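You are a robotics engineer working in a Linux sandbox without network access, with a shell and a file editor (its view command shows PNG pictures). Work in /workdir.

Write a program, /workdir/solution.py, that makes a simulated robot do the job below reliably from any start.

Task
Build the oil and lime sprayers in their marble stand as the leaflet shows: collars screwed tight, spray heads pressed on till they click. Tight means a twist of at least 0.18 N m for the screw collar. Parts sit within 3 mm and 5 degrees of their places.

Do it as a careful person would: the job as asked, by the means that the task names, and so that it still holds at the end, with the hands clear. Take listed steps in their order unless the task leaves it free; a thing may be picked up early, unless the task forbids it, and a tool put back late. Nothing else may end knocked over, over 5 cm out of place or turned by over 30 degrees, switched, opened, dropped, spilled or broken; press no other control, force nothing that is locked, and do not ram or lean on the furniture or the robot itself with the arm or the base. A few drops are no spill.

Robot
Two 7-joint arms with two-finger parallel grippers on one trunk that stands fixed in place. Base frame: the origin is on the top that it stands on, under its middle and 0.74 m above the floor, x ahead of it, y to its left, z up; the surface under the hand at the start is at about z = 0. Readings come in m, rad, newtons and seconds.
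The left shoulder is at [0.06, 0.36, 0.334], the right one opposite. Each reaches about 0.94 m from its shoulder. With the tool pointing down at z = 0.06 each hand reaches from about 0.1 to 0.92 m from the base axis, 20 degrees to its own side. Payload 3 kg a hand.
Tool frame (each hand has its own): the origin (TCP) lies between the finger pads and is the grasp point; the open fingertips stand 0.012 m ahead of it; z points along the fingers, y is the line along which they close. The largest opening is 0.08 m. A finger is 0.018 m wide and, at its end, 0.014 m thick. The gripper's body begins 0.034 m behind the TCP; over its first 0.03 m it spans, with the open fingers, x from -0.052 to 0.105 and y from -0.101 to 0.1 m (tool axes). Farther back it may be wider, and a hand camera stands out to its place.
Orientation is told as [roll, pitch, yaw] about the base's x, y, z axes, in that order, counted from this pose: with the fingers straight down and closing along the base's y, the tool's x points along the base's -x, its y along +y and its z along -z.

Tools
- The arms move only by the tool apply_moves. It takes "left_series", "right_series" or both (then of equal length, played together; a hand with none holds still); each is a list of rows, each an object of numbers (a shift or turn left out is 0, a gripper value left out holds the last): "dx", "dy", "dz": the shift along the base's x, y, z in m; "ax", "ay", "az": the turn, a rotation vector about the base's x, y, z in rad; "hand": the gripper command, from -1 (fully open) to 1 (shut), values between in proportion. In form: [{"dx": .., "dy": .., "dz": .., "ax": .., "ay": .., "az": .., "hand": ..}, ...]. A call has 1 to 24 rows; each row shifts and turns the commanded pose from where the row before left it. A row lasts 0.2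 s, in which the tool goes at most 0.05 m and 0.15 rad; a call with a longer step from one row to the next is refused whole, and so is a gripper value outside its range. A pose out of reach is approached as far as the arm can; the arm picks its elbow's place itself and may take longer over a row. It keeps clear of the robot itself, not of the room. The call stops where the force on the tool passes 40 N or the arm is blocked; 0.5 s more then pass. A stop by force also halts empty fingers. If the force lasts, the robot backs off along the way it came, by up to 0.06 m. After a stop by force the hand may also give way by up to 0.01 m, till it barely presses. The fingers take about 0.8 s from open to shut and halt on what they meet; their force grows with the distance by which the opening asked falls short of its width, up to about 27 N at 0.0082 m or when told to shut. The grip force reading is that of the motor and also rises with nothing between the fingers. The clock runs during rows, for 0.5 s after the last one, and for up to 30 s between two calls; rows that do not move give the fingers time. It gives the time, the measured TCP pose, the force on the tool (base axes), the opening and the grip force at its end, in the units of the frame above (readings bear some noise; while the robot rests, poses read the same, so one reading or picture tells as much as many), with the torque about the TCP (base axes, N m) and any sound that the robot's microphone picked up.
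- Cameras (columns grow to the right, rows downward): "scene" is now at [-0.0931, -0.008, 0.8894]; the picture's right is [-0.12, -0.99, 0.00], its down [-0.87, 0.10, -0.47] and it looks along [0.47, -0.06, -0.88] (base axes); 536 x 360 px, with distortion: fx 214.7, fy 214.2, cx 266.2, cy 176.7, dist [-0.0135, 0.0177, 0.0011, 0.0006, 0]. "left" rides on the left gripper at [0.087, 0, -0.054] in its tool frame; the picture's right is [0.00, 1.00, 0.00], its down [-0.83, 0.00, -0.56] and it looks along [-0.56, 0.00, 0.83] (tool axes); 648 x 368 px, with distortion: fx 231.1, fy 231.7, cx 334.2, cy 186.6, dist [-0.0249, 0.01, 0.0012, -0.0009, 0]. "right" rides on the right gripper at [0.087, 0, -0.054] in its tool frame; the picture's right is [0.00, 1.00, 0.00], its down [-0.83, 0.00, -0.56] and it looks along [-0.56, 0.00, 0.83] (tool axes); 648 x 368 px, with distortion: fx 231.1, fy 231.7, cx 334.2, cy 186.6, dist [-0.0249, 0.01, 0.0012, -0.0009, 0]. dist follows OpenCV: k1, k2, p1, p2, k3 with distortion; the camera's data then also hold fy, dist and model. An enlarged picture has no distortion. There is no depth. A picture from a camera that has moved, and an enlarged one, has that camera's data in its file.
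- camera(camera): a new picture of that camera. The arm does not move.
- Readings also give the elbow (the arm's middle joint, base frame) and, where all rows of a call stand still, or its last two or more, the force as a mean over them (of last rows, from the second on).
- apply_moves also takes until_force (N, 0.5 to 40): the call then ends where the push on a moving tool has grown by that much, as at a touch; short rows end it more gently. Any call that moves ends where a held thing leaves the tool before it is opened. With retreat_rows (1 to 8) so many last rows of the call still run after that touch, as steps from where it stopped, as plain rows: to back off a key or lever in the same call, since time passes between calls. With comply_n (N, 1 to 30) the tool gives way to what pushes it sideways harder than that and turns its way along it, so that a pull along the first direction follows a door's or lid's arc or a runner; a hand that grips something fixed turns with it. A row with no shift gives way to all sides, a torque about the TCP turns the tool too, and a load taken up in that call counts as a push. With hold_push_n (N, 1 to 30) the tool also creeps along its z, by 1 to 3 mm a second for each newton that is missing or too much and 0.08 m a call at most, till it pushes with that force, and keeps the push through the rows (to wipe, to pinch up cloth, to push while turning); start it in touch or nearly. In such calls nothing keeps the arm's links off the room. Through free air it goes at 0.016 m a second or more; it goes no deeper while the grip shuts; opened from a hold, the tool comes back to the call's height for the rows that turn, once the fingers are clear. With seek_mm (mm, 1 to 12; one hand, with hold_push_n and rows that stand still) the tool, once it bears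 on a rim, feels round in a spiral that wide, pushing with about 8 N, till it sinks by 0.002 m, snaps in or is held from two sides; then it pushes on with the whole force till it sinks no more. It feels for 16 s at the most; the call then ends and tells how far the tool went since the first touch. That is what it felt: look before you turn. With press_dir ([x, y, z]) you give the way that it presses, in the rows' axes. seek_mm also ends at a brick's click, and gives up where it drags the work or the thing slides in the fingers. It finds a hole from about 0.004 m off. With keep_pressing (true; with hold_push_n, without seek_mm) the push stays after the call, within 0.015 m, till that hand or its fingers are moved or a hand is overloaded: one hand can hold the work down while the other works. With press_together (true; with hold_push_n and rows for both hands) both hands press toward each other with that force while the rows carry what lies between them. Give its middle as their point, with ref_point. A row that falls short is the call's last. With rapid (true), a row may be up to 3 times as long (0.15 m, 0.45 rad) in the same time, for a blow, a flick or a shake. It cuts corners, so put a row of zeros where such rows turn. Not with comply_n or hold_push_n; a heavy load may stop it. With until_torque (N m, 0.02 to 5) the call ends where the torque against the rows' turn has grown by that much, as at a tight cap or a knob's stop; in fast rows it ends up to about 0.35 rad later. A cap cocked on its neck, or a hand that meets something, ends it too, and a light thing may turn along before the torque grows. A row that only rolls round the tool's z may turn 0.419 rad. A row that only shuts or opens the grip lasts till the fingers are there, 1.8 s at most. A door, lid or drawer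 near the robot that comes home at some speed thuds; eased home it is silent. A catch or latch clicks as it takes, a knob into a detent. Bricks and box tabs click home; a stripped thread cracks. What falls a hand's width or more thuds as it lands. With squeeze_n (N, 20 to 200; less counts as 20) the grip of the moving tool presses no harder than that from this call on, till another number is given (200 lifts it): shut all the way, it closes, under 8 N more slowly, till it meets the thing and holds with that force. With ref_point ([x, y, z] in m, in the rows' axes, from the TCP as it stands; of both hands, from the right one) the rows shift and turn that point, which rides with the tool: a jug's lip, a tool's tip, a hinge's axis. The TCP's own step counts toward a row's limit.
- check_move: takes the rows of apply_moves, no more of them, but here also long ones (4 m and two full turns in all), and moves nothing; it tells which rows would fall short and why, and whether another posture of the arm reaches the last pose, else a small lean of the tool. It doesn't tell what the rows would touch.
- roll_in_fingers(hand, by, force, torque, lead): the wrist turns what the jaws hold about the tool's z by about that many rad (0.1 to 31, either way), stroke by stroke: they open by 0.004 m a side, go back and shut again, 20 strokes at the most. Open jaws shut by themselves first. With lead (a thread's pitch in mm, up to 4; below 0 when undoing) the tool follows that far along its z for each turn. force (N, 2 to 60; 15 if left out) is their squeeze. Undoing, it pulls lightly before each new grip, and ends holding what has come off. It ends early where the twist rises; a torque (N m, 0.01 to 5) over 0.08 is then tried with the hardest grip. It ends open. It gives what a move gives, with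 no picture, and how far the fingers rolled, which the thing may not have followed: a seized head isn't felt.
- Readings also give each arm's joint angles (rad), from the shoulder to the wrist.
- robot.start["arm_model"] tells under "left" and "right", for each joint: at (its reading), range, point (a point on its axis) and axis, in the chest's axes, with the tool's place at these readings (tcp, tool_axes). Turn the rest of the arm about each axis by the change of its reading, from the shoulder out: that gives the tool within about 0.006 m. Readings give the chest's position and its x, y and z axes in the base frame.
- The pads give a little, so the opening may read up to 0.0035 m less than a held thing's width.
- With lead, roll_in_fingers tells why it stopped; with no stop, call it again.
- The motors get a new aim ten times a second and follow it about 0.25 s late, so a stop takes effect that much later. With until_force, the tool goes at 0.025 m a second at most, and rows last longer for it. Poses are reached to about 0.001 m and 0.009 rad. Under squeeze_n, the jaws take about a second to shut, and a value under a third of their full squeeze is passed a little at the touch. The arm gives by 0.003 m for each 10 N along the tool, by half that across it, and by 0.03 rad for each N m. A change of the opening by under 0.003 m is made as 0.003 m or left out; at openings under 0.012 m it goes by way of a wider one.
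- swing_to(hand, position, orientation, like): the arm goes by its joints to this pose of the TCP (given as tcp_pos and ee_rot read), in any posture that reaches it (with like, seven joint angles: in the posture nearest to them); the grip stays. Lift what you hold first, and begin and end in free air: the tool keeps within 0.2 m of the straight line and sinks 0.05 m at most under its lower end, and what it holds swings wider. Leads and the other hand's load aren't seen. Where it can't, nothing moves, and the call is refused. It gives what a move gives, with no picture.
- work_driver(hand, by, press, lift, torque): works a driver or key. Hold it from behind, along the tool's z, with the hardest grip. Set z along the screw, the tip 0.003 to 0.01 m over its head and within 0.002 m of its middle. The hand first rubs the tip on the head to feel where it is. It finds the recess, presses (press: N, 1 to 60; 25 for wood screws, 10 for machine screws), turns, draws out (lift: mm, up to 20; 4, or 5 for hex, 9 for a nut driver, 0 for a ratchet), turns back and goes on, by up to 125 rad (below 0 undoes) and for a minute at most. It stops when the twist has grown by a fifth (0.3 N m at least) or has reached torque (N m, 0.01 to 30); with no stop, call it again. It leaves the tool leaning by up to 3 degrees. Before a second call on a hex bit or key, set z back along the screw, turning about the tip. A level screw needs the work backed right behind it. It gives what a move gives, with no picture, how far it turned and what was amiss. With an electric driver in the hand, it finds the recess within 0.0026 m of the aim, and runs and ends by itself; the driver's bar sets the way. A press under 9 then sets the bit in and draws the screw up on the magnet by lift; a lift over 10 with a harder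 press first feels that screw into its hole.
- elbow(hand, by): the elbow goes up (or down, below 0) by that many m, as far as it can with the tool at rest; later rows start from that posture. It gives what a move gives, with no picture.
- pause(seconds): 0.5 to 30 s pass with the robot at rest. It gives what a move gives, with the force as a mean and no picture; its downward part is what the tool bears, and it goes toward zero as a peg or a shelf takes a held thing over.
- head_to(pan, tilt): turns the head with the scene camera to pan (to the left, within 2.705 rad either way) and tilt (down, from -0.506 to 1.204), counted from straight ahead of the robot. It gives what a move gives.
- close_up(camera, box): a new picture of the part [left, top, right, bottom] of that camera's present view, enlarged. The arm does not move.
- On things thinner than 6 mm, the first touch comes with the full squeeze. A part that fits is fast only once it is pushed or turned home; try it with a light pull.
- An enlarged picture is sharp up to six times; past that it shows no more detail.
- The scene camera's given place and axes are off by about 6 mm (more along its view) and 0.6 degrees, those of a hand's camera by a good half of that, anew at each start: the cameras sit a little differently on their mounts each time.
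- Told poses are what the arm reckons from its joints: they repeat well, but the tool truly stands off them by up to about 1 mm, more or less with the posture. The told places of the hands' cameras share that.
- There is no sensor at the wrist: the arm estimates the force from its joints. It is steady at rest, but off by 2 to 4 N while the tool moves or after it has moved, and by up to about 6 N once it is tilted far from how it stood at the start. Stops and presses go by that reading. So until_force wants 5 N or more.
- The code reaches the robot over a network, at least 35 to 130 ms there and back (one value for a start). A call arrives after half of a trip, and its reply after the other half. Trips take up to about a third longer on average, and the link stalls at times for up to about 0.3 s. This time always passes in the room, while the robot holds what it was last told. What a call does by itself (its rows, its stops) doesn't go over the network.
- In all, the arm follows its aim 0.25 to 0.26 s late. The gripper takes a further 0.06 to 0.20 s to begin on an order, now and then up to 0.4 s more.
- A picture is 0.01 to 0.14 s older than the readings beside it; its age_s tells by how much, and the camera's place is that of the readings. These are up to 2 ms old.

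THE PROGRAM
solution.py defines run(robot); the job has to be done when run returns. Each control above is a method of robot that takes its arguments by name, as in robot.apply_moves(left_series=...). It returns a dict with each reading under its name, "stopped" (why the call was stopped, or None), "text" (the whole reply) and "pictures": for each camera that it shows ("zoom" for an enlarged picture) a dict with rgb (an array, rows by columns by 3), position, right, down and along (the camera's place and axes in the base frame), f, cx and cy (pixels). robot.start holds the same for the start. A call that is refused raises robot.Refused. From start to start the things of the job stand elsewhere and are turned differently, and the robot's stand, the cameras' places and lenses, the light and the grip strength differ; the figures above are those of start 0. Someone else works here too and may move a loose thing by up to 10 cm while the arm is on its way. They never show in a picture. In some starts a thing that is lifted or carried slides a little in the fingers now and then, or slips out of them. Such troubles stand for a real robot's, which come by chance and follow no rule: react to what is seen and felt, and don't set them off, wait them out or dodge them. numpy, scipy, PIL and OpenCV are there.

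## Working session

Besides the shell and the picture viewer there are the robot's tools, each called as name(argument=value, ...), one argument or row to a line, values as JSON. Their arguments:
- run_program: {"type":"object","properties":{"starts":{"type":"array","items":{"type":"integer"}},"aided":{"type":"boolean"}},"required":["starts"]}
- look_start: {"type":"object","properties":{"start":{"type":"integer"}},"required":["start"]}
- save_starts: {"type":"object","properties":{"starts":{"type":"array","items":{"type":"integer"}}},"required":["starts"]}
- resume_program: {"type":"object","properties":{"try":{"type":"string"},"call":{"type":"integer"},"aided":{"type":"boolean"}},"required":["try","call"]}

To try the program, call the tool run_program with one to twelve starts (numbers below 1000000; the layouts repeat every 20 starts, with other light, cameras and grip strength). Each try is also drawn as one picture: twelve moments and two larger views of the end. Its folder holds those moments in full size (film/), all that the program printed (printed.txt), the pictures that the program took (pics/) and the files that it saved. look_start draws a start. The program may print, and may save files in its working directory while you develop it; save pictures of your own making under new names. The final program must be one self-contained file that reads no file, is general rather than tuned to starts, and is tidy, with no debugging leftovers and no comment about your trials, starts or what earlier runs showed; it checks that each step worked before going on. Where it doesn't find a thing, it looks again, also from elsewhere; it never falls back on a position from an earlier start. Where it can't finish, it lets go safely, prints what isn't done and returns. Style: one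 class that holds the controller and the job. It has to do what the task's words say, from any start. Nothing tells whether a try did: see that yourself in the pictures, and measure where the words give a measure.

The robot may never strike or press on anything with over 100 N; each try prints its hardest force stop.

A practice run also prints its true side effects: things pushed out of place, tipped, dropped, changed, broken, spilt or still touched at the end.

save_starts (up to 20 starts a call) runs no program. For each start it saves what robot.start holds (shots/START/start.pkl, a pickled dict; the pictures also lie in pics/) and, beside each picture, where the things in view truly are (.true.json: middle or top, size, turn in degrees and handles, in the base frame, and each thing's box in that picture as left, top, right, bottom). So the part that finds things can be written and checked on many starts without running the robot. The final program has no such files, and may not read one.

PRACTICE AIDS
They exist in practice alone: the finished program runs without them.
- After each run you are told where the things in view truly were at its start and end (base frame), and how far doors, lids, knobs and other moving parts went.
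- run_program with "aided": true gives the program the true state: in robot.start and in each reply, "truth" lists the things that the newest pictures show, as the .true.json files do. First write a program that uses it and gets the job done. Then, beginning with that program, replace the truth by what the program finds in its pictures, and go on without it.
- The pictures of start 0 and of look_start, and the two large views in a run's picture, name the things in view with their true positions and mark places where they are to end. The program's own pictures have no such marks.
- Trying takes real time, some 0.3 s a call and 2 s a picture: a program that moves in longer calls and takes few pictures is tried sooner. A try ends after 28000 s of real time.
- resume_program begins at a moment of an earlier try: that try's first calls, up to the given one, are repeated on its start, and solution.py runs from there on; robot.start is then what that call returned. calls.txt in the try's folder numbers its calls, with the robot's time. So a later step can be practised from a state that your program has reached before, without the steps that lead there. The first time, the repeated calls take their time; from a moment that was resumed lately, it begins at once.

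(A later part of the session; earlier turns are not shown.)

View /workdir/my/scenes0.png

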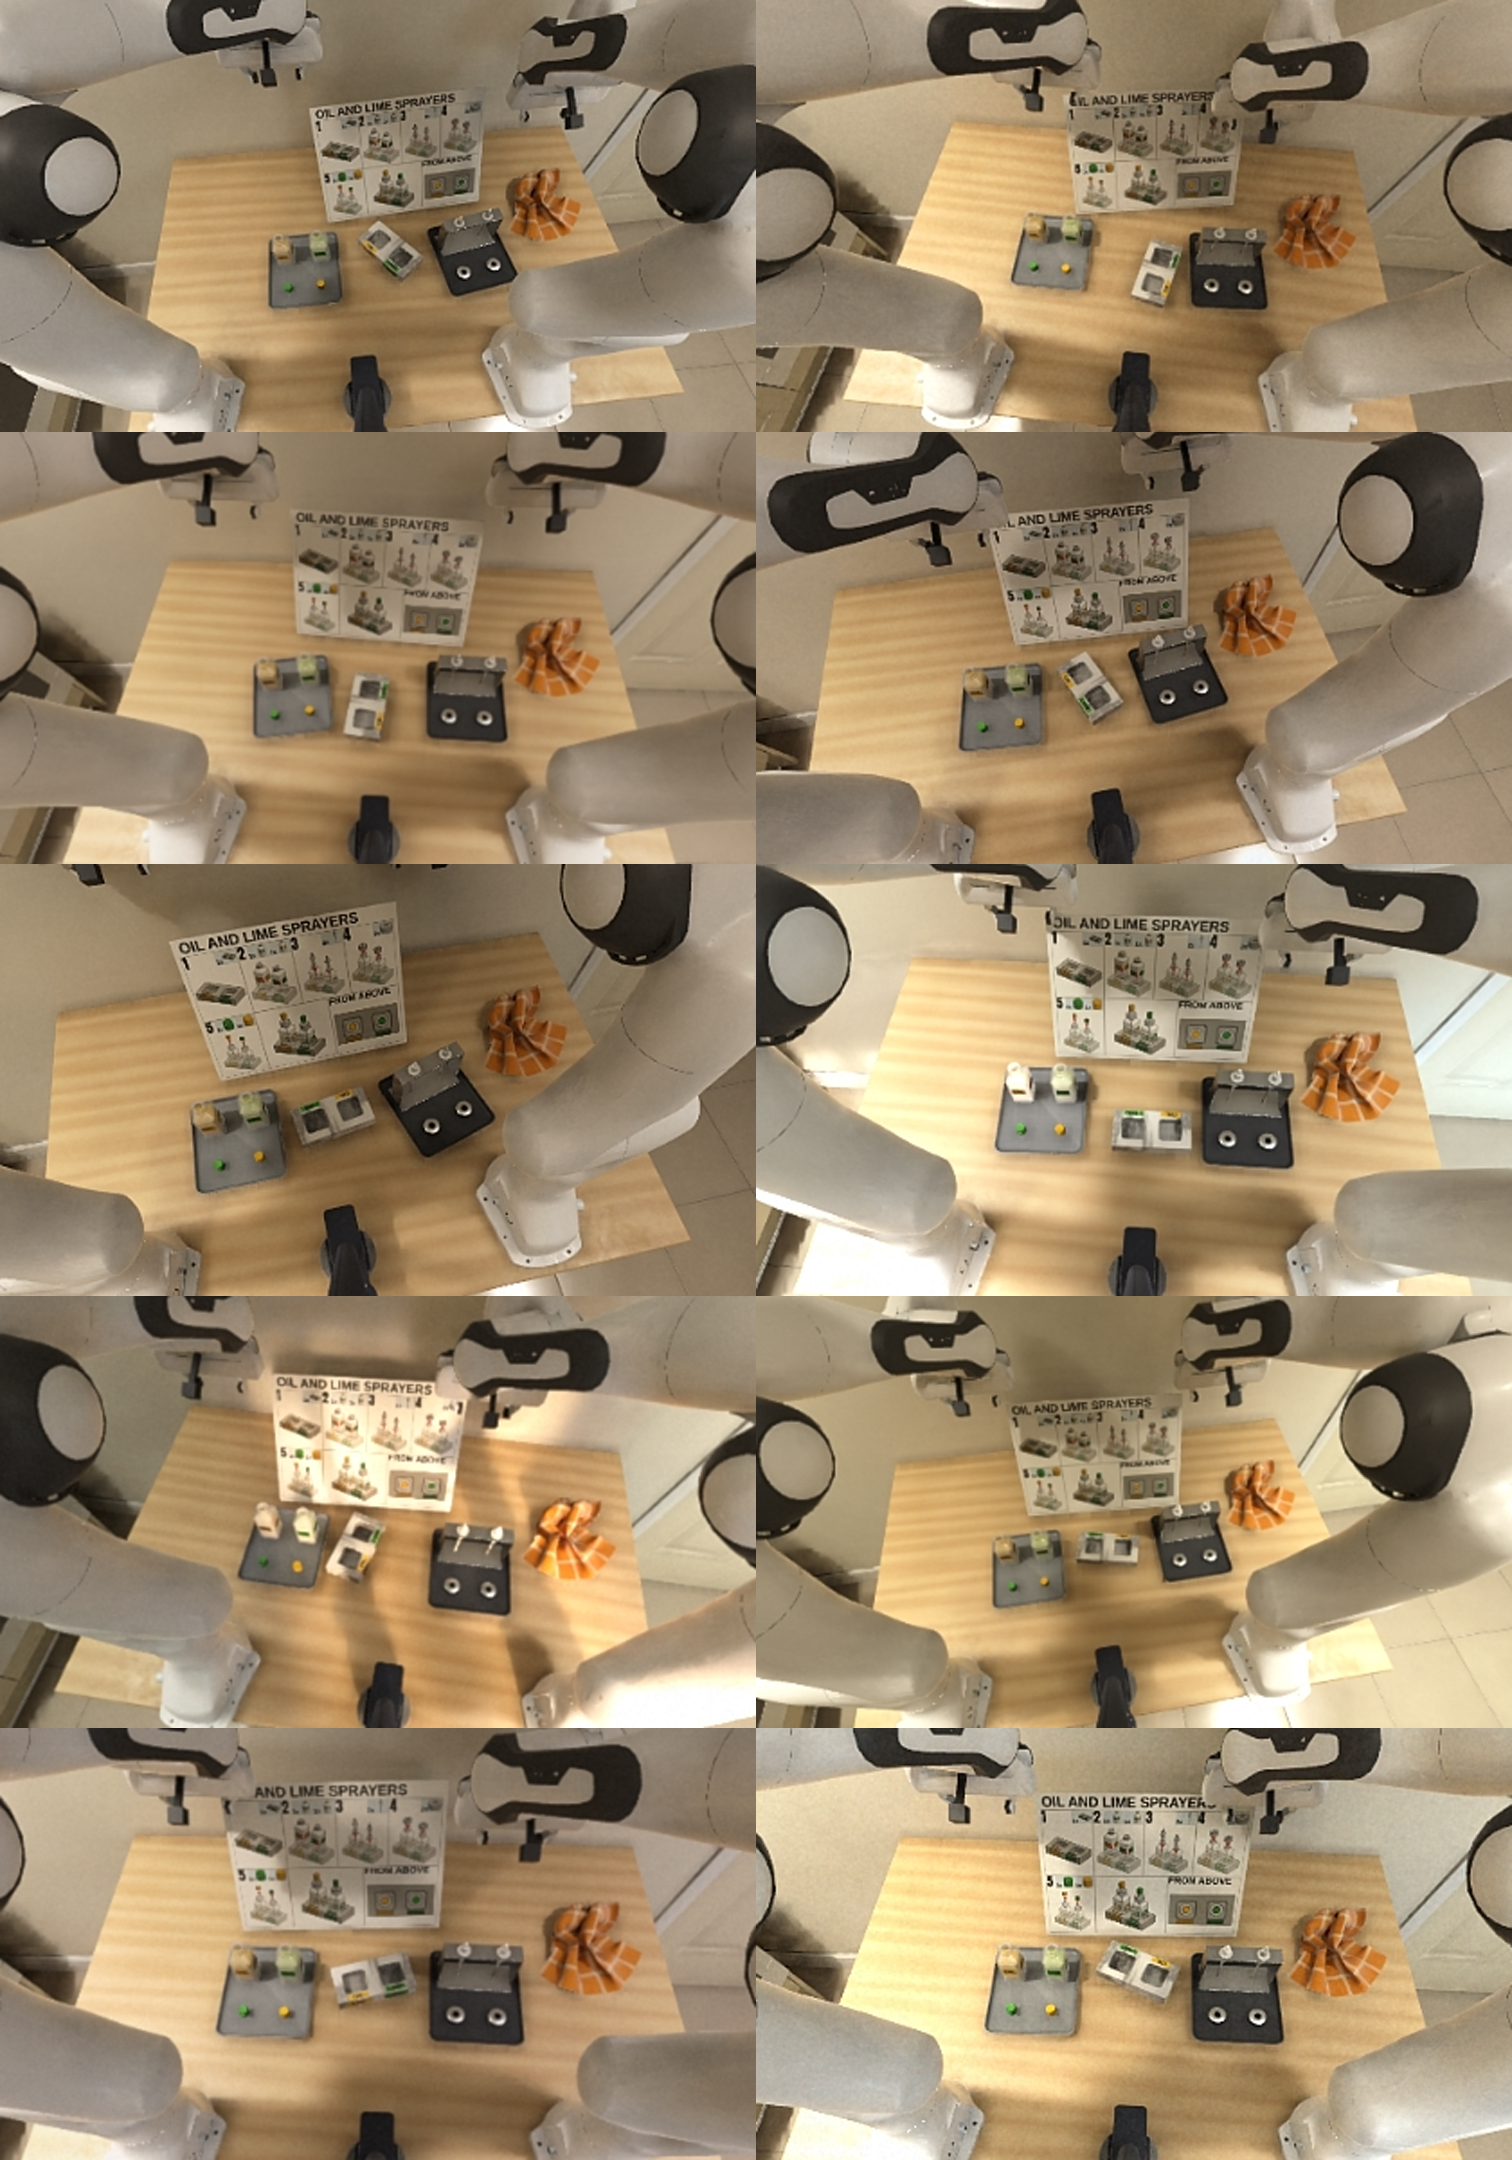

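View /workdir/my/scenes10.png

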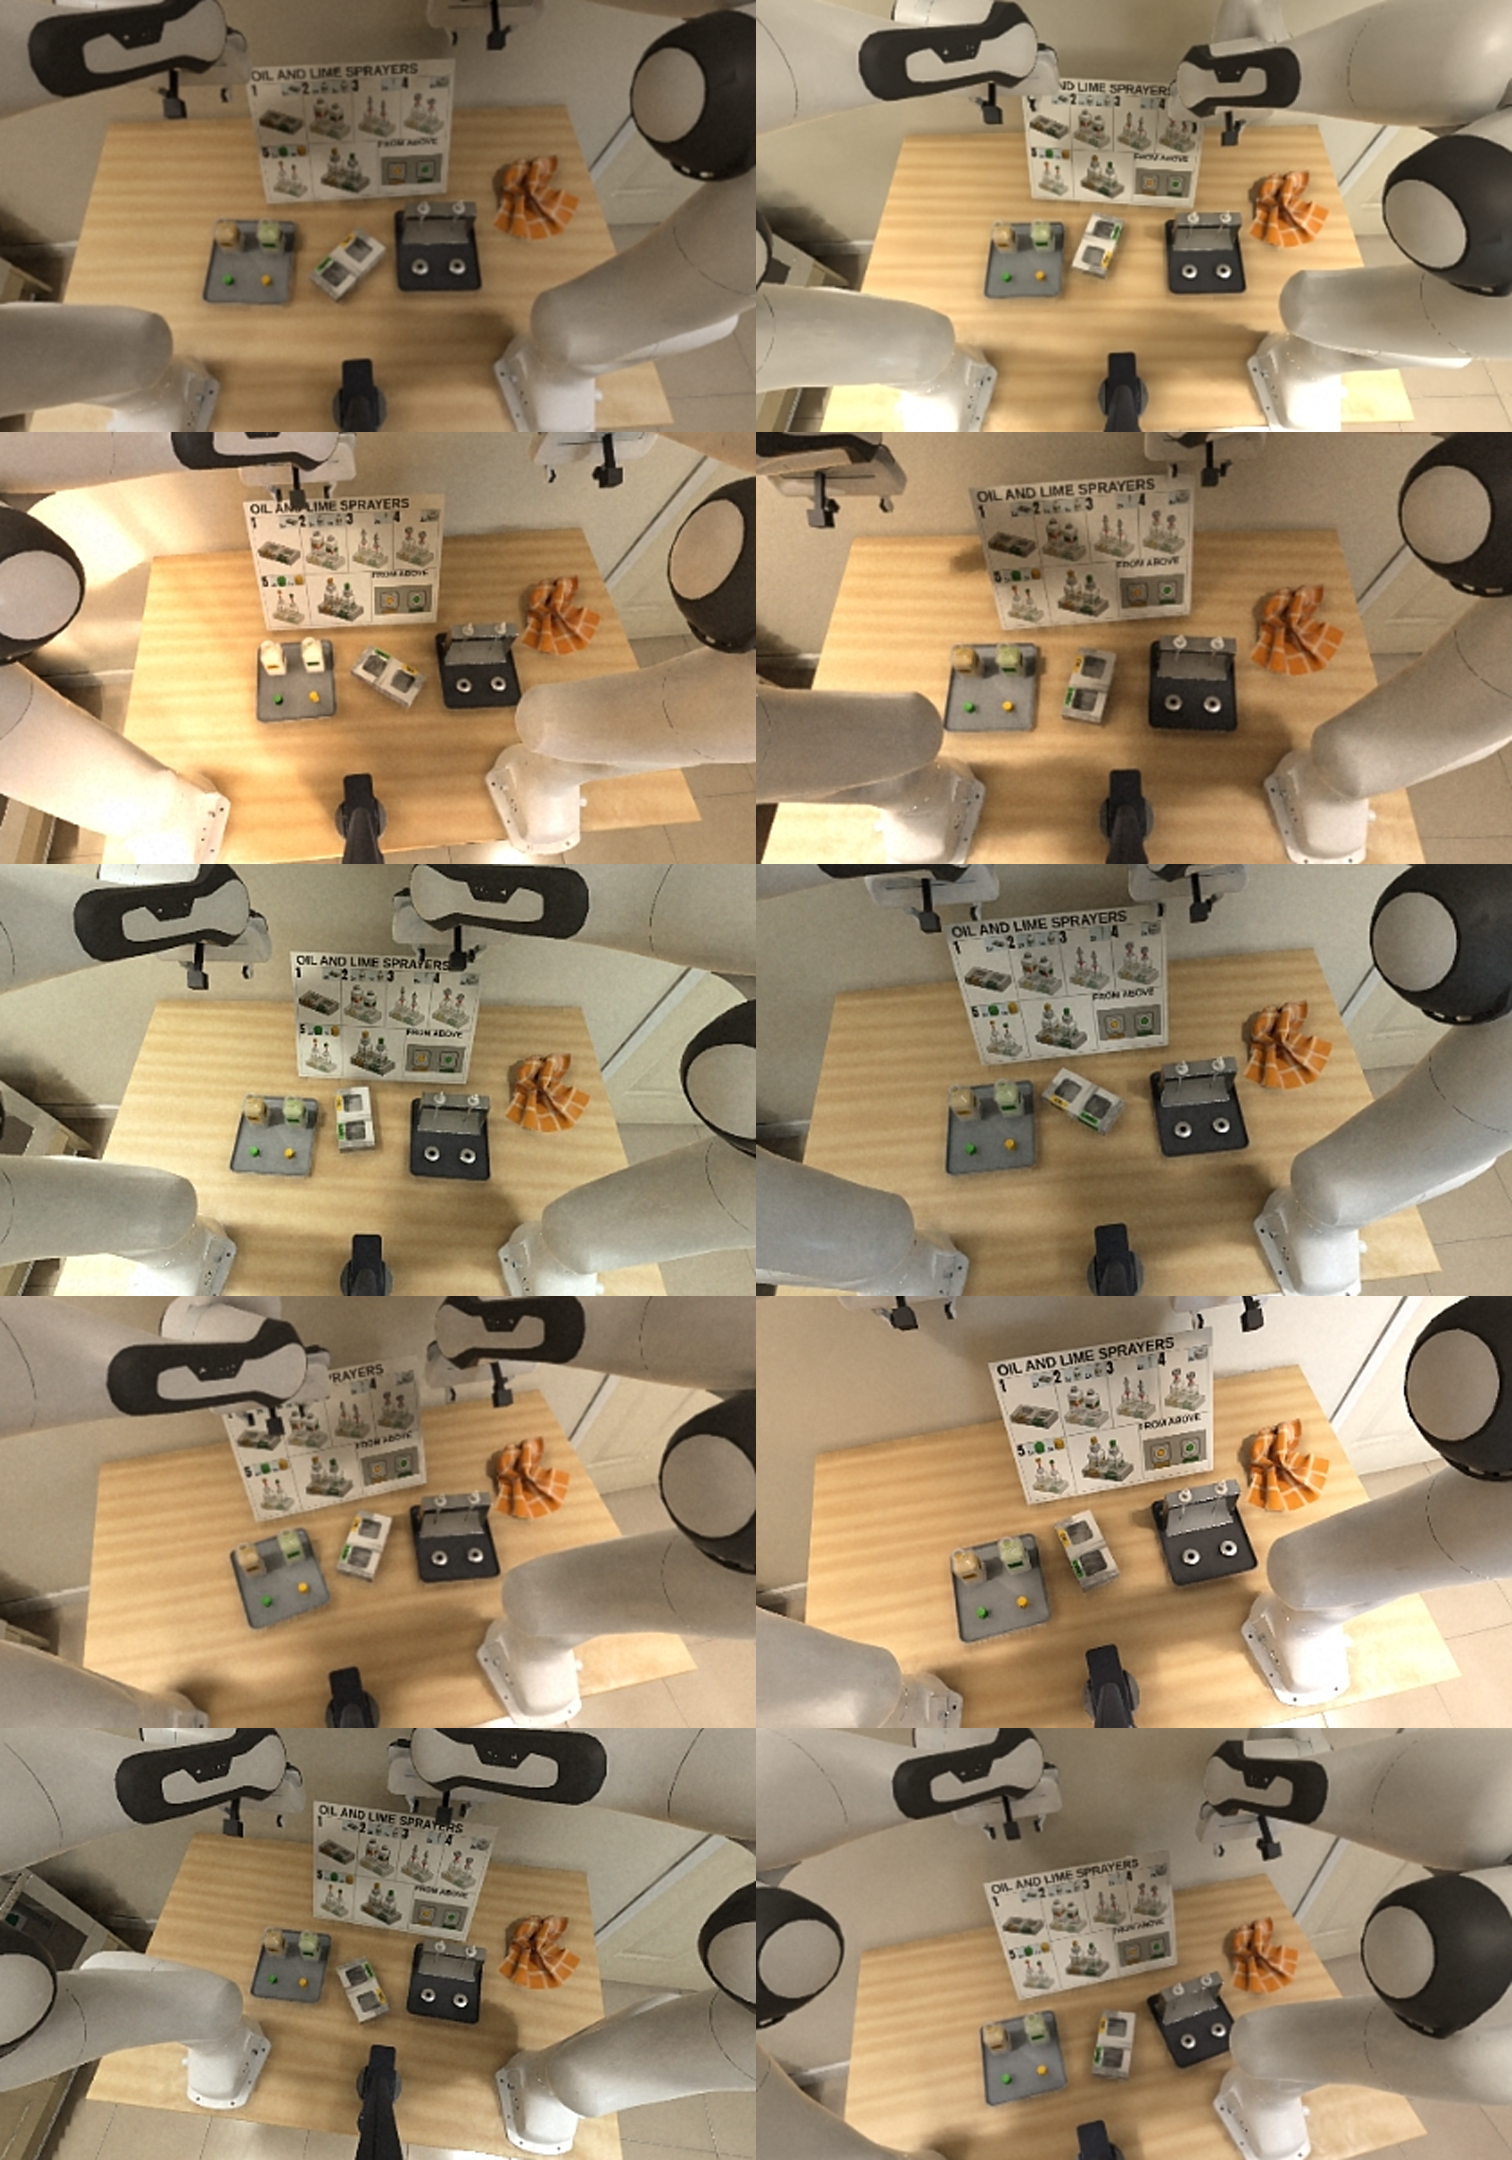

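```bash
cd /workdir; python3 -c "
import json,pickle
for i in range(20):
    th={}
    print('==',i)
    s=pickle.load(open(f'shots/{i}/start.pkl','rb'))
    print(s['left_tcp_pos'],s['right_tcp_pos'],s['chest position'],s['head pan, tilt'],s['pictures']['scene']['position'], s['pictures']['scene']['f'], s['pictures']['left']['f'], s['pictures']['left']['rgb'].shape)
    for t in json.load(open(f'shots/{i}/pics/000_scene.true.json'))['things']:
        print('  ',t['name'],t['centre'],t.get('size'),t.get('yaw'))
"
```

```text
== 0
[0.6122, 0.1197, 0.3573] [0.517, -0.4555, 0.2772] [-0.0001, -0.0001, 0.3341] [-0.119, 1.077] [-0.0931 -0.008   0.8894] 214.7 231.1 (368, 648, 3)
   marble stand [0.35, -0.095, 0.015] [0.156, 0.08, 0.03] -141.0
   oil sprayer bottle [0.365, 0.17, 0.056] [0.044, 0.044, 0.104] -90.0
   spray pump [0.358, -0.26, 0.074] [0.025, 0.025, 0.122] -81.0
   lime juice bottle [0.365, 0.08, 0.056] [0.044, 0.044, 0.104] -90.0
   spray pump [0.369, -0.331, 0.074] [0.025, 0.025, 0.122] -81.0
   screw collar [0.269, -0.27, 0.012] [0.034, 0.034, 0.016] -81.0
   screw collar [0.281, -0.349, 0.012] [0.034, 0.034, 0.016] -81.0
   green spray head [0.277, 0.165, 0.013] [0.019, 0.019, 0.018] -90.0
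   orange napkin [0.464, -0.525, 0.019] None None
   pump holder [0.364, -0.295, 0.056] [0.146, 0.06, 0.103] -81.0
   sprayer leaflet [0.566, -0.146, 0.133] [0.42, 0.193, 0.265] -87.0
   black tray [0.319, -0.302, 0.007] [0.18, 0.2, 0.013] -81.0
== 1
[0.4998, 0.2089, 0.3427] [0.545, -0.2128, 0.2593] [0.0, 0.0001, 0.3339] [0.096, 1.091] [-0.0938  0.0064  0.8885] 217.5 231.1 (368, 648, 3)
   marble stand [0.288, -0.035, 0.015] [0.156, 0.08, 0.03] -14.0
   oil sprayer bottle [0.365, 0.27, 0.056] [0.044, 0.044, 0.104] -90.0
   spray pump [0.357, -0.166, 0.074] [0.025, 0.025, 0.122] -87.0
   lime juice bottle [0.365, 0.18, 0.056] [0.044, 0.044, 0.104] -90.0
   spray pump [0.36, -0.238, 0.074] [0.025, 0.025, 0.122] -87.0
   screw collar [0.266, -0.167, 0.012] [0.034, 0.034, 0.016] -87.0
   yellow spray head [0.277, 0.185, 0.013] [0.019, 0.019, 0.018] -90.0
   screw collar [0.27, -0.246, 0.012] [0.034, 0.034, 0.016] -87.0
   green spray head [0.277, 0.265, 0.013] [0.019, 0.019, 0.018] -90.0
   sprayer leaflet [0.57, -0.005, 0.133] [0.42, 0.193, 0.265] -81.0
   pump holder [0.358, -0.202, 0.056] [0.146, 0.06, 0.103] -87.0
   orange napkin [0.464, -0.425, 0.019] None None
   black tray [0.313, -0.204, 0.007] [0.18, 0.2, 0.013] -87.0
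   grey tray [0.325, 0.225, 0.007] [0.18, 0.2, 0.013] -90.0
== 2
[0.5298, 0.2861, 0.3544] [0.5554, -0.2839, 0.3336] [0.0001, -0.0001, 0.334] [0.037, 1.086] [-0.0932  0.0024  0.8888] 229.3 231.1 (368, 648, 3)
   marble stand [0.293, 0.024, 0.015] [0.156, 0.08, 0.03] -7.0
   oil sprayer bottle [0.351, 0.253, 0.056] [0.044, 0.044, 0.104] -81.0
   spray pump [0.365, -0.167, 0.074] [0.025, 0.025, 0.122] -92.0
   lime juice bottle [0.365, 0.164, 0.056] [0.044, 0.044, 0.104] -81.0
   spray pump [0.363, -0.239, 0.074] [0.025, 0.025, 0.122] -92.0
   screw collar [0.275, -0.161, 0.012] [0.034, 0.034, 0.016] -92.0
   yellow spray head [0.277, 0.155, 0.013] [0.019, 0.019, 0.018] -81.0
   screw collar [0.273, -0.241, 0.012] [0.034, 0.034, 0.016] -92.0
   green spray head [0.265, 0.234, 0.013] [0.019, 0.019, 0.018] -81.0
   orange napkin [0.464, -0.425, 0.019] None None
   pump holder [0.364, -0.203, 0.056] [0.146, 0.06, 0.103] -92.0
   sprayer leaflet [0.577, -0.003, 0.133] [0.42, 0.193, 0.265] -93.0
   black tray [0.319, -0.202, 0.007] [0.18, 0.2, 0.013] -92.0
   grey tray [0.318, 0.203, 0.007] [0.18, 0.2, 0.013] -81.0
== 3
[0.4856, 0.1789, 0.3395] [0.5898, -0.2313, 0.3234] [-0.0001, -0.0001, 0.334] [-0.185, 1.115] [-0.0965 -0.0119  0.8869] 237.4 231.1 (368, 648, 3)
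   marble stand [0.327, -0.002, 0.015] [0.156, 0.08, 0.03] -156.0
   oil sprayer bottle [0.365, 0.238, 0.056] [0.044, 0.044, 0.104] -95.0
   spray pump [0.36, -0.162, 0.074] [0.025, 0.025, 0.122] -83.0
   lime juice bottle [0.357, 0.148, 0.056] [0.044, 0.044, 0.104] -95.0
   spray pump [0.369, -0.233, 0.074] [0.025, 0.025, 0.122] -83.0
   screw collar [0.27, -0.169, 0.012] [0.034, 0.034, 0.016] -83.0
   yellow spray head [0.27, 0.16, 0.013] [0.019, 0.019, 0.018] -95.0
   screw collar [0.28, -0.248, 0.012] [0.034, 0.034, 0.016] -83.0
   green spray head [0.277, 0.24, 0.013] [0.019, 0.019, 0.018] -95.0
   sprayer leaflet [0.559, -0.058, 0.133] [0.42, 0.193, 0.265] -94.0
   pump holder [0.364, -0.198, 0.056] [0.146, 0.06, 0.103] -83.0
   grey tray [0.321, 0.196, 0.007] [0.18, 0.2, 0.013] -95.0
   orange napkin [0.464, -0.425, 0.019] None None
   black tray [0.319, -0.203, 0.007] [0.18, 0.2, 0.013] -83.0
== 4
[0.6389, 0.2493, 0.3634] [0.6264, -0.273, 0.3149] [-0.0002, 0.0001, 0.334] [-0.216, 1.138] [-0.0986 -0.0135  0.8854] 255.8 231.1 (368, 648, 3)
   marble stand [0.28, -0.024, 0.015] [0.156, 0.08, 0.03] 99.0
   oil sprayer bottle [0.315, 0.22, 0.056] [0.044, 0.044, 0.104] -90.0
   spray pump [0.303, -0.195, 0.074] [0.025, 0.025, 0.122] -73.0
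   lime juice bottle [0.315, 0.13, 0.056] [0.044, 0.044, 0.104] -90.0
   spray pump [0.325, -0.264, 0.074] [0.025, 0.025, 0.122] -73.0
   screw collar [0.216, -0.218, 0.012] [0.034, 0.034, 0.016] -73.0
   yellow spray head [0.227, 0.135, 0.013] [0.019, 0.019, 0.018] -90.0
   screw collar [0.24, -0.294, 0.012] [0.034, 0.034, 0.016] -73.0
   green spray head [0.227, 0.215, 0.013] [0.019, 0.019, 0.018] -90.0
   sprayer leaflet [0.521, -0.009, 0.133] [0.42, 0.193, 0.265] -89.0
   orange napkin [0.414, -0.475, 0.019] None None
   pump holder [0.314, -0.229, 0.056] [0.146, 0.06, 0.103] -73.0
== 5
[0.5838, 0.241, 0.2811] [0.4811, -0.2597, 0.3065] [0.0, -0.0001, 0.3338] [0.058, 1.11] [-0.095   0.0038  0.8872] 264.2 231.1 (368, 648, 3)
   marble stand [0.287, -0.013, 0.015] [0.156, 0.08, 0.03] 91.0
   oil sprayer bottle [0.365, 0.261, 0.056] [0.044, 0.044, 0.104] -87.0
   spray pump [0.37, -0.169, 0.074] [0.025, 0.025, 0.122] -90.0
   lime juice bottle [0.369, 0.171, 0.056] [0.044, 0.044, 0.104] -87.0
   spray pump [0.37, -0.241, 0.074] [0.025, 0.025, 0.122] -90.0
   screw collar [0.28, -0.165, 0.012] [0.034, 0.034, 0.016] -90.0
   yellow spray head [0.281, 0.172, 0.013] [0.019, 0.019, 0.018] -87.0
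   screw collar [0.28, -0.245, 0.012] [0.034, 0.034, 0.016] -90.0
   green spray head [0.277, 0.252, 0.013] [0.019, 0.019, 0.018] -87.0
   pump holder [0.37, -0.205, 0.056] [0.146, 0.06, 0.103] -90.0
   sprayer leaflet [0.561, -0.001, 0.133] [0.42, 0.193, 0.265] -89.0
   orange napkin [0.464, -0.425, 0.019] None None
   black tray [0.325, -0.205, 0.007] [0.18, 0.2, 0.013] -90.0
   grey tray [0.327, 0.214, 0.007] [0.18, 0.2, 0.013] -87.0
== 6
[0.5309, 0.4128, 0.2888] [0.5476, -0.1154, 0.2798] [0.0001, 0.0, 0.3339] [0.148, 1.093] [-0.0943  0.0097  0.8884] 236.8 231.1 (368, 648, 3)
   marble stand [0.345, 0.11, 0.015] [0.156, 0.08, 0.03] -14.0
   oil sprayer bottle [0.365, 0.32, 0.056] [0.044, 0.044, 0.104] -90.0
   spray pump [0.371, -0.116, 0.074] [0.025, 0.025, 0.122] -89.0
   lime juice bottle [0.365, 0.23, 0.056] [0.044, 0.044, 0.104] -90.0
   spray pump [0.373, -0.188, 0.074] [0.025, 0.025, 0.122] -89.0
   screw collar [0.281, -0.114, 0.012] [0.034, 0.034, 0.016] -89.0
   yellow spray head [0.277, 0.235, 0.013] [0.019, 0.019, 0.018] -90.0
   screw collar [0.283, -0.194, 0.012] [0.034, 0.034, 0.016] -89.0
   green spray head [0.277, 0.315, 0.013] [0.019, 0.019, 0.018] -90.0
   pump holder [0.372, -0.152, 0.056] [0.146, 0.06, 0.103] -89.0
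   sprayer leaflet [0.563, 0.118, 0.133] [0.42, 0.193, 0.265] -86.0
   black tray [0.327, -0.153, 0.007] [0.18, 0.2, 0.013] -89.0
   grey tray [0.325, 0.275, 0.007] [0.18, 0.2, 0.013] -90.0
   orange napkin [0.464, -0.375, 0.019] None None
== 7
[0.6247, 0.2204, 0.2856] [0.5561, -0.321, 0.2949] [-0.0002, -0.0, 0.3341] [-0.161, 1.086] [-0.094  -0.0107  0.8889] 208.3 231.1 (368, 648, 3)
   marble stand [0.343, -0.036, 0.015] [0.156, 0.08, 0.03] 77.0
   oil sprayer bottle [0.365, 0.22, 0.056] [0.044, 0.044, 0.104] -90.0
   spray pump [0.372, -0.216, 0.074] [0.025, 0.025, 0.122] -89.0
   lime juice bottle [0.365, 0.13, 0.056] [0.044, 0.044, 0.104] -90.0
   spray pump [0.372, -0.288, 0.074] [0.025, 0.025, 0.122] -89.0
   screw collar [0.282, -0.213, 0.012] [0.034, 0.034, 0.016] -89.0
   screw collar [0.282, -0.293, 0.012] [0.034, 0.034, 0.016] -89.0
   pump holder [0.372, -0.252, 0.056] [0.146, 0.06, 0.103] -89.0
   orange napkin [0.464, -0.475, 0.019] None None
   sprayer leaflet [0.564, -0.048, 0.133] [0.42, 0.193, 0.265] -94.0
   black tray [0.327, -0.253, 0.007] [0.18, 0.2, 0.013] -89.0
   grey tray [0.325, 0.175, 0.007] [0.18, 0.2, 0.013] -90.0
== 8
[0.556, 0.3207, 0.2703] [0.4896, -0.2089, 0.2792] [-0.0001, 0.0, 0.3339] [0.042, 1.087] [-0.0934  0.0029  0.8887] 271.5 231.1 (368, 648, 3)
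   marble stand [0.352, 0.016, 0.015] [0.156, 0.08, 0.03] -74.0
   oil sprayer bottle [0.365, 0.27, 0.056] [0.044, 0.044, 0.104] -90.0
   spray pump [0.372, -0.152, 0.074] [0.025, 0.025, 0.122] -91.0
   lime juice bottle [0.365, 0.18, 0.056] [0.044, 0.044, 0.104] -90.0
   spray pump [0.37, -0.224, 0.074] [0.025, 0.025, 0.122] -91.0
   screw collar [0.282, -0.145, 0.012] [0.034, 0.034, 0.016] -91.0
   yellow spray head [0.277, 0.185, 0.013] [0.019, 0.019, 0.018] -90.0
   screw collar [0.28, -0.225, 0.012] [0.034, 0.034, 0.016] -91.0
   green spray head [0.277, 0.265, 0.013] [0.019, 0.019, 0.018] -90.0
   pump holder [0.371, -0.188, 0.056] [0.146, 0.06, 0.103] -91.0
   sprayer leaflet [0.574, 0.094, 0.133] [0.42, 0.193, 0.265] -87.0
   black tray [0.326, -0.186, 0.007] [0.18, 0.2, 0.013] -91.0
   orange napkin [0.464, -0.425, 0.019] None None
   grey tray [0.325, 0.225, 0.007] [0.18, 0.2, 0.013] -90.0
== 9
[0.5324, 0.2801, 0.303] [0.5621, -0.1992, 0.2744] [-0.0001, -0.0001, 0.334] [0.045, 1.082] [-0.093  0.003  0.889] 261.6 231.1 (368, 648, 3)
   marble stand [0.371, -0.003, 0.015] [0.156, 0.08, 0.03] 68.0
   oil sprayer bottle [0.361, 0.256, 0.056] [0.044, 0.044, 0.104] -88.0
   spray pump [0.37, -0.169, 0.074] [0.025, 0.025, 0.122] -90.0
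   lime juice bottle [0.364, 0.166, 0.056] [0.044, 0.044, 0.104] -88.0
   spray pump [0.37, -0.241, 0.074] [0.025, 0.025, 0.122] -90.0
   screw collar [0.28, -0.165, 0.012] [0.034, 0.034, 0.016] -90.0
   yellow spray head [0.275, 0.168, 0.013] [0.019, 0.019, 0.018] -88.0
   screw collar [0.28, -0.245, 0.012] [0.034, 0.034, 0.016] -90.0
   green spray head [0.273, 0.248, 0.013] [0.019, 0.019, 0.018] -88.0
   sprayer leaflet [0.564, -0.004, 0.133] [0.42, 0.193, 0.265] -88.0
   pump holder [0.37, -0.205, 0.056] [0.146, 0.06, 0.103] -90.0
   orange napkin [0.464, -0.425, 0.019] None None
   black tray [0.325, -0.205, 0.007] [0.18, 0.2, 0.013] -90.0
   grey tray [0.322, 0.21, 0.007] [0.18, 0.2, 0.013] -88.0
== 10
[0.4759, 0.2423, 0.337] [0.6115, -0.2568, 0.3227] [0.0, 0.0001, 0.334] [-0.066, 1.112] [-0.0953 -0.0043  0.8871] 248.3 231.1 (368, 648, 3)
   marble stand [0.297, 0.01, 0.015] [0.156, 0.08, 0.03] 136.0
   oil sprayer bottle [0.364, 0.261, 0.056] [0.044, 0.044, 0.104] -95.0
   spray pump [0.371, -0.152, 0.074] [0.025, 0.025, 0.122] -92.0
   lime juice bottle [0.356, 0.171, 0.056] [0.044, 0.044, 0.104] -95.0
   spray pump [0.368, -0.224, 0.074] [0.025, 0.025, 0.122] -92.0
   screw collar [0.281, -0.144, 0.012] [0.034, 0.034, 0.016] -92.0
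   yellow spray head [0.269, 0.183, 0.013] [0.019, 0.019, 0.018] -95.0
   screw collar [0.278, -0.224, 0.012] [0.034, 0.034, 0.016] -92.0
   green spray head [0.276, 0.263, 0.013] [0.019, 0.019, 0.018] -95.0
   sprayer leaflet [0.566, -0.017, 0.133] [0.42, 0.193, 0.265] -89.0
   grey tray [0.32, 0.219, 0.007] [0.18, 0.2, 0.013] -95.0
   orange napkin [0.464, -0.425, 0.019] None None
   pump holder [0.369, -0.188, 0.056] [0.146, 0.06, 0.103] -92.0
   black tray [0.324, -0.186, 0.007] [0.18, 0.2, 0.013] -92.0
== 11
[0.4861, 0.196, 0.3413] [0.4904, -0.2055, 0.2655] [0.0001, -0.0001, 0.3339] [-0.04, 1.101] [-0.0944 -0.0026  0.8878] 226.9 231.1 (368, 648, 3)
   marble stand [0.355, 0.049, 0.015] [0.156, 0.08, 0.03] -19.0
   oil sprayer bottle [0.365, 0.27, 0.056] [0.044, 0.044, 0.104] -90.0
   spray pump [0.366, -0.169, 0.074] [0.025, 0.025, 0.122] -91.0
   lime juice bottle [0.365, 0.18, 0.056] [0.044, 0.044, 0.104] -90.0
   spray pump [0.365, -0.241, 0.074] [0.025, 0.025, 0.122] -91.0
   screw collar [0.276, -0.163, 0.012] [0.034, 0.034, 0.016] -91.0
   yellow spray head [0.277, 0.185, 0.013] [0.019, 0.019, 0.018] -90.0
   screw collar [0.275, -0.243, 0.012] [0.034, 0.034, 0.016] -91.0
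   green spray head [0.277, 0.265, 0.013] [0.019, 0.019, 0.018] -90.0
   pump holder [0.365, -0.205, 0.056] [0.146, 0.06, 0.103] -91.0
   sprayer leaflet [0.577, 0.005, 0.133] [0.42, 0.193, 0.265] -96.0
   black tray [0.32, -0.204, 0.007] [0.18, 0.2, 0.013] -91.0
   orange napkin [0.464, -0.425, 0.019] None None
   grey tray [0.325, 0.225, 0.007] [0.18, 0.2, 0.013] -90.0
== 12
[0.5567, 0.0593, 0.3304] [0.5322, -0.443, 0.3574] [-0.0001, -0.0001, 0.3341] [-0.087, 1.115] [-0.0957 -0.0057  0.8869] 232.9 231.1 (368, 648, 3)
   marble stand [0.314, -0.088, 0.015] [0.156, 0.08, 0.03] 52.0
   oil sprayer bottle [0.365, 0.17, 0.056] [0.044, 0.044, 0.104] -90.0
   spray pump [0.363, -0.265, 0.074] [0.025, 0.025, 0.122] -92.0
   lime juice bottle [0.365, 0.08, 0.056] [0.044, 0.044, 0.104] -90.0
   spray pump [0.36, -0.337, 0.074] [0.025, 0.025, 0.122] -92.0
   screw collar [0.273, -0.257, 0.012] [0.034, 0.034, 0.016] -92.0
   yellow spray head [0.277, 0.085, 0.013] [0.019, 0.019, 0.018] -90.0
   screw collar [0.27, -0.337, 0.012] [0.034, 0.034, 0.016] -92.0
   green spray head [0.277, 0.165, 0.013] [0.019, 0.019, 0.018] -90.0
   sprayer leaflet [0.559, -0.018, 0.133] [0.42, 0.193, 0.265] -92.0
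   orange napkin [0.464, -0.525, 0.019] None None
   pump holder [0.361, -0.301, 0.056] [0.146, 0.06, 0.103] -92.0
   grey tray [0.325, 0.125, 0.007] [0.18, 0.2, 0.013] -90.0
   black tray [0.317, -0.299, 0.007] [0.18, 0.2, 0.013] -92.0
== 13
[0.499, 0.4499, 0.2924] [0.5836, -0.1455, 0.2804] [0.0002, 0.0001, 0.334] [-0.016, 1.159] [-0.0986 -0.001   0.8842] 253.4 231.1 (368, 648, 3)
   marble stand [0.27, 0.07, 0.015] [0.156, 0.08, 0.03] 167.0
   oil sprayer bottle [0.315, 0.32, 0.056] [0.044, 0.044, 0.104] -90.0
   spray pump [0.317, -0.111, 0.074] [0.025, 0.025, 0.122] -94.0
   lime juice bottle [0.315, 0.23, 0.056] [0.044, 0.044, 0.104] -90.0
   spray pump [0.312, -0.183, 0.074] [0.025, 0.025, 0.122] -94.0
   screw collar [0.228, -0.101, 0.012] [0.034, 0.034, 0.016] -94.0
   yellow spray head [0.227, 0.235, 0.013] [0.019, 0.019, 0.018] -90.0
   screw collar [0.222, -0.18, 0.012] [0.034, 0.034, 0.016] -94.0
   green spray head [0.227, 0.315, 0.013] [0.019, 0.019, 0.018] -90.0
   sprayer leaflet [0.524, 0.064, 0.133] [0.42, 0.193, 0.265] -86.0
   pump holder [0.315, -0.147, 0.056] [0.146, 0.06, 0.103] -94.0
   orange napkin [0.414, -0.375, 0.019] None None
   grey tray [0.275, 0.275, 0.007] [0.18, 0.2, 0.013] -90.0
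   black tray [0.27, -0.144, 0.007] [0.18, 0.2, 0.013] -94.0
== 14
[0.4888, 0.2736, 0.3439] [0.5187, -0.1359, 0.3631] [-0.0, -0.0001, 0.334] [0.007, 1.058] [-9.120e-02  4.000e-04  8.907e-01] 234.5 231.1 (368, 648, 3)
   marble stand [0.36, 0.036, 0.015] [0.156, 0.08, 0.03] -173.0
   oil sprayer bottle [0.361, 0.261, 0.056] [0.044, 0.044, 0.104] -92.0
   spray pump [0.364, -0.151, 0.074] [0.025, 0.025, 0.122] -93.0
   lime juice bottle [0.357, 0.171, 0.056] [0.044, 0.044, 0.104] -92.0
   spray pump [0.36, -0.223, 0.074] [0.025, 0.025, 0.122] -93.0
   screw collar [0.274, -0.142, 0.012] [0.034, 0.034, 0.016] -93.0
   yellow spray head [0.269, 0.18, 0.013] [0.019, 0.019, 0.018] -92.0
   screw collar [0.27, -0.221, 0.012] [0.034, 0.034, 0.016] -93.0
   green spray head [0.272, 0.26, 0.013] [0.019, 0.019, 0.018] -92.0
   sprayer leaflet [0.572, -0.031, 0.133] [0.42, 0.193, 0.265] -92.0
   pump holder [0.362, -0.187, 0.056] [0.146, 0.06, 0.103] -93.0
   grey tray [0.319, 0.218, 0.007] [0.18, 0.2, 0.013] -92.0
   black tray [0.317, -0.184, 0.007] [0.18, 0.2, 0.013] -93.0
== 15
[0.6027, 0.224, 0.3058] [0.5879, -0.1958, 0.2936] [0.0001, 0.0001, 0.3341] [-0.131, 1.117] [-0.096  -0.0083  0.8868] 256.5 231.1 (368, 648, 3)
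   marble stand [0.358, 0.031, 0.015] [0.156, 0.08, 0.03] -128.0
   oil sprayer bottle [0.365, 0.27, 0.056] [0.044, 0.044, 0.104] -90.0
   spray pump [0.357, -0.17, 0.074] [0.025, 0.025, 0.122] -90.0
   lime juice bottle [0.365, 0.18, 0.056] [0.044, 0.044, 0.104] -90.0
   spray pump [0.357, -0.242, 0.074] [0.025, 0.025, 0.122] -90.0
   screw collar [0.267, -0.166, 0.012] [0.034, 0.034, 0.016] -90.0
   yellow spray head [0.277, 0.185, 0.013] [0.019, 0.019, 0.018] -90.0
   screw collar [0.267, -0.246, 0.012] [0.034, 0.034, 0.016] -90.0
   green spray head [0.277, 0.265, 0.013] [0.019, 0.019, 0.018] -90.0
   sprayer leaflet [0.577, 0.04, 0.133] [0.42, 0.193, 0.265] -89.0
   pump holder [0.357, -0.206, 0.056] [0.146, 0.06, 0.103] -90.0
   orange napkin [0.464, -0.425, 0.019] None None
   black tray [0.312, -0.206, 0.007] [0.18, 0.2, 0.013] -90.0
   grey tray [0.325, 0.225, 0.007] [0.18, 0.2, 0.013] -90.0
== 16
[0.4845, 0.0264, 0.3165] [0.4737, -0.3382, 0.306] [0.0001, 0.0, 0.3341] [-0.236, 1.089] [-0.0952 -0.0156  0.8886] 243.5 231.1 (368, 648, 3)
   marble stand [0.35, -0.099, 0.015] [0.156, 0.08, 0.03] 150.0
   oil sprayer bottle [0.352, 0.15, 0.056] [0.044, 0.044, 0.104] -81.0
   spray pump [0.371, -0.269, 0.074] [0.025, 0.025, 0.122] -98.0
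   lime juice bottle [0.367, 0.061, 0.056] [0.044, 0.044, 0.104] -81.0
   spray pump [0.361, -0.34, 0.074] [0.025, 0.025, 0.122] -98.0
   screw collar [0.282, -0.253, 0.012] [0.034, 0.034, 0.016] -98.0
   yellow spray head [0.279, 0.052, 0.013] [0.019, 0.019, 0.018] -81.0
   screw collar [0.271, -0.332, 0.012] [0.034, 0.034, 0.016] -98.0
   green spray head [0.266, 0.131, 0.013] [0.019, 0.019, 0.018] -81.0
   sprayer leaflet [0.578, -0.07, 0.133] [0.42, 0.193, 0.265] -87.0
   pump holder [0.366, -0.304, 0.056] [0.146, 0.06, 0.103] -98.0
   black tray [0.321, -0.298, 0.007] [0.18, 0.2, 0.013] -98.0
   orange napkin [0.464, -0.525, 0.019] None None
   grey tray [0.32, 0.099, 0.007] [0.18, 0.2, 0.013] -81.0
== 17
[0.6319, 0.1745, 0.3468] [0.5282, -0.3251, 0.3284] [-0.0, 0.0001, 0.3339] [-0.223, 1.143] [-0.0991 -0.0138  0.8851] 255.6 231.1 (368, 648, 3)
   marble stand [0.294, -0.011, 0.015] [0.156, 0.08, 0.03] -169.0
   oil sprayer bottle [0.299, 0.22, 0.056] [0.044, 0.044, 0.104] -88.0
   spray pump [0.32, -0.219, 0.074] [0.025, 0.025, 0.122] -90.0
   lime juice bottle [0.302, 0.13, 0.056] [0.044, 0.044, 0.104] -88.0
   spray pump [0.32, -0.291, 0.074] [0.025, 0.025, 0.122] -90.0
   screw collar [0.23, -0.215, 0.012] [0.034, 0.034, 0.016] -90.0
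   yellow spray head [0.214, 0.132, 0.013] [0.019, 0.019, 0.018] -88.0
   screw collar [0.23, -0.295, 0.012] [0.034, 0.034, 0.016] -90.0
   green spray head [0.211, 0.212, 0.013] [0.019, 0.019, 0.018] -88.0
   sprayer leaflet [0.527, -0.118, 0.133] [0.42, 0.193, 0.265] -91.0
   pump holder [0.32, -0.255, 0.056] [0.146, 0.06, 0.103] -90.0
   orange napkin [0.414, -0.475, 0.019] None None
   black tray [0.275, -0.255, 0.007] [0.18, 0.2, 0.013] -90.0
== 18
[0.4328, 0.2967, 0.3448] [0.4827, -0.0504, 0.3663] [-0.0, 0.0, 0.334] [0.124, 1.166] [-0.0997  0.0076  0.8837] 206.8 231.1 (368, 648, 3)
   marble stand [0.226, 0.067, 0.015] [0.156, 0.08, 0.03] 31.0
   oil sprayer bottle [0.314, 0.304, 0.056] [0.044, 0.044, 0.104] -90.0
   spray pump [0.323, -0.105, 0.074] [0.025, 0.025, 0.122] -93.0
   lime juice bottle [0.315, 0.214, 0.056] [0.044, 0.044, 0.104] -90.0
   spray pump [0.32, -0.177, 0.074] [0.025, 0.025, 0.122] -93.0
   screw collar [0.234, -0.097, 0.012] [0.034, 0.034, 0.016] -93.0
   screw collar [0.23, -0.177, 0.012] [0.034, 0.034, 0.016] -93.0
   sprayer leaflet [0.512, 0.017, 0.133] [0.42, 0.193, 0.265] -93.0
   pump holder [0.322, -0.141, 0.056] [0.146, 0.06, 0.103] -93.0
   grey tray [0.275, 0.259, 0.007] [0.18, 0.2, 0.013] -90.0
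   black tray [0.277, -0.139, 0.007] [0.18, 0.2, 0.013] -93.0
== 19
[0.6147, 0.0216, 0.3601] [0.4695, -0.413, 0.3445] [0.0, 0.0, 0.3339] [-0.253, 1.023] [-0.091  -0.018   0.8932] 220.8 231.1 (368, 648, 3)
   marble stand [0.249, -0.09, 0.015] [0.156, 0.08, 0.03] 158.0
   oil sprayer bottle [0.317, 0.167, 0.056] [0.044, 0.044, 0.104] -90.0
   spray pump [0.302, -0.252, 0.074] [0.025, 0.025, 0.122] -84.0
   lime juice bottle [0.317, 0.077, 0.056] [0.044, 0.044, 0.104] -90.0
   spray pump [0.31, -0.324, 0.074] [0.025, 0.025, 0.122] -84.0
   screw collar [0.212, -0.258, 0.012] [0.034, 0.034, 0.016] -84.0
   yellow spray head [0.229, 0.082, 0.013] [0.019, 0.019, 0.018] -90.0
   screw collar [0.221, -0.338, 0.012] [0.034, 0.034, 0.016] -84.0
   green spray head [0.229, 0.162, 0.013] [0.019, 0.019, 0.018] -90.0
   sprayer leaflet [0.525, -0.096, 0.133] [0.42, 0.193, 0.265] -90.0
   orange napkin [0.414, -0.525, 0.019] None None
   pump holder [0.306, -0.288, 0.056] [0.146, 0.06, 0.103] -84.0
   black tray [0.261, -0.293, 0.007] [0.18, 0.2, 0.013] -84.0
```

```bash
cd /workdir; cat > solution.py <<'EOF'
import numpy as np
def run(robot):
    print(robot.start.get('truth'))
    r=robot.close_up(camera='scene', box=[228,84,334,168])
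    print(r['text']); print({k:(v if k!='rgb' else v.shape) for k,v in r['pictures']['zoom'].items()}); print(r.keys())
    r=robot.close_up(camera='scene', box=[230,92,290,132])
    r=robot.close_up(camera='scene', box=[274,92,334,132])
    r=robot.close_up(camera='scene', box=[230,126,290,166])
    r=robot.close_up(camera='scene', box=[274,126,334,166])
    r=robot.close_up(camera='scene', box=[190,156,280,216])
    r=robot.close_up(camera='scene', box=[245,155,310,200])
    r=robot.close_up(camera='scene', box=[280,148,370,208])
    r=robot.close_up(camera='right', box=[390,60,648,368])
    r=robot.close_up(camera='left', box=[0,0,310,180])
EOF
```

```text
(no output)
```

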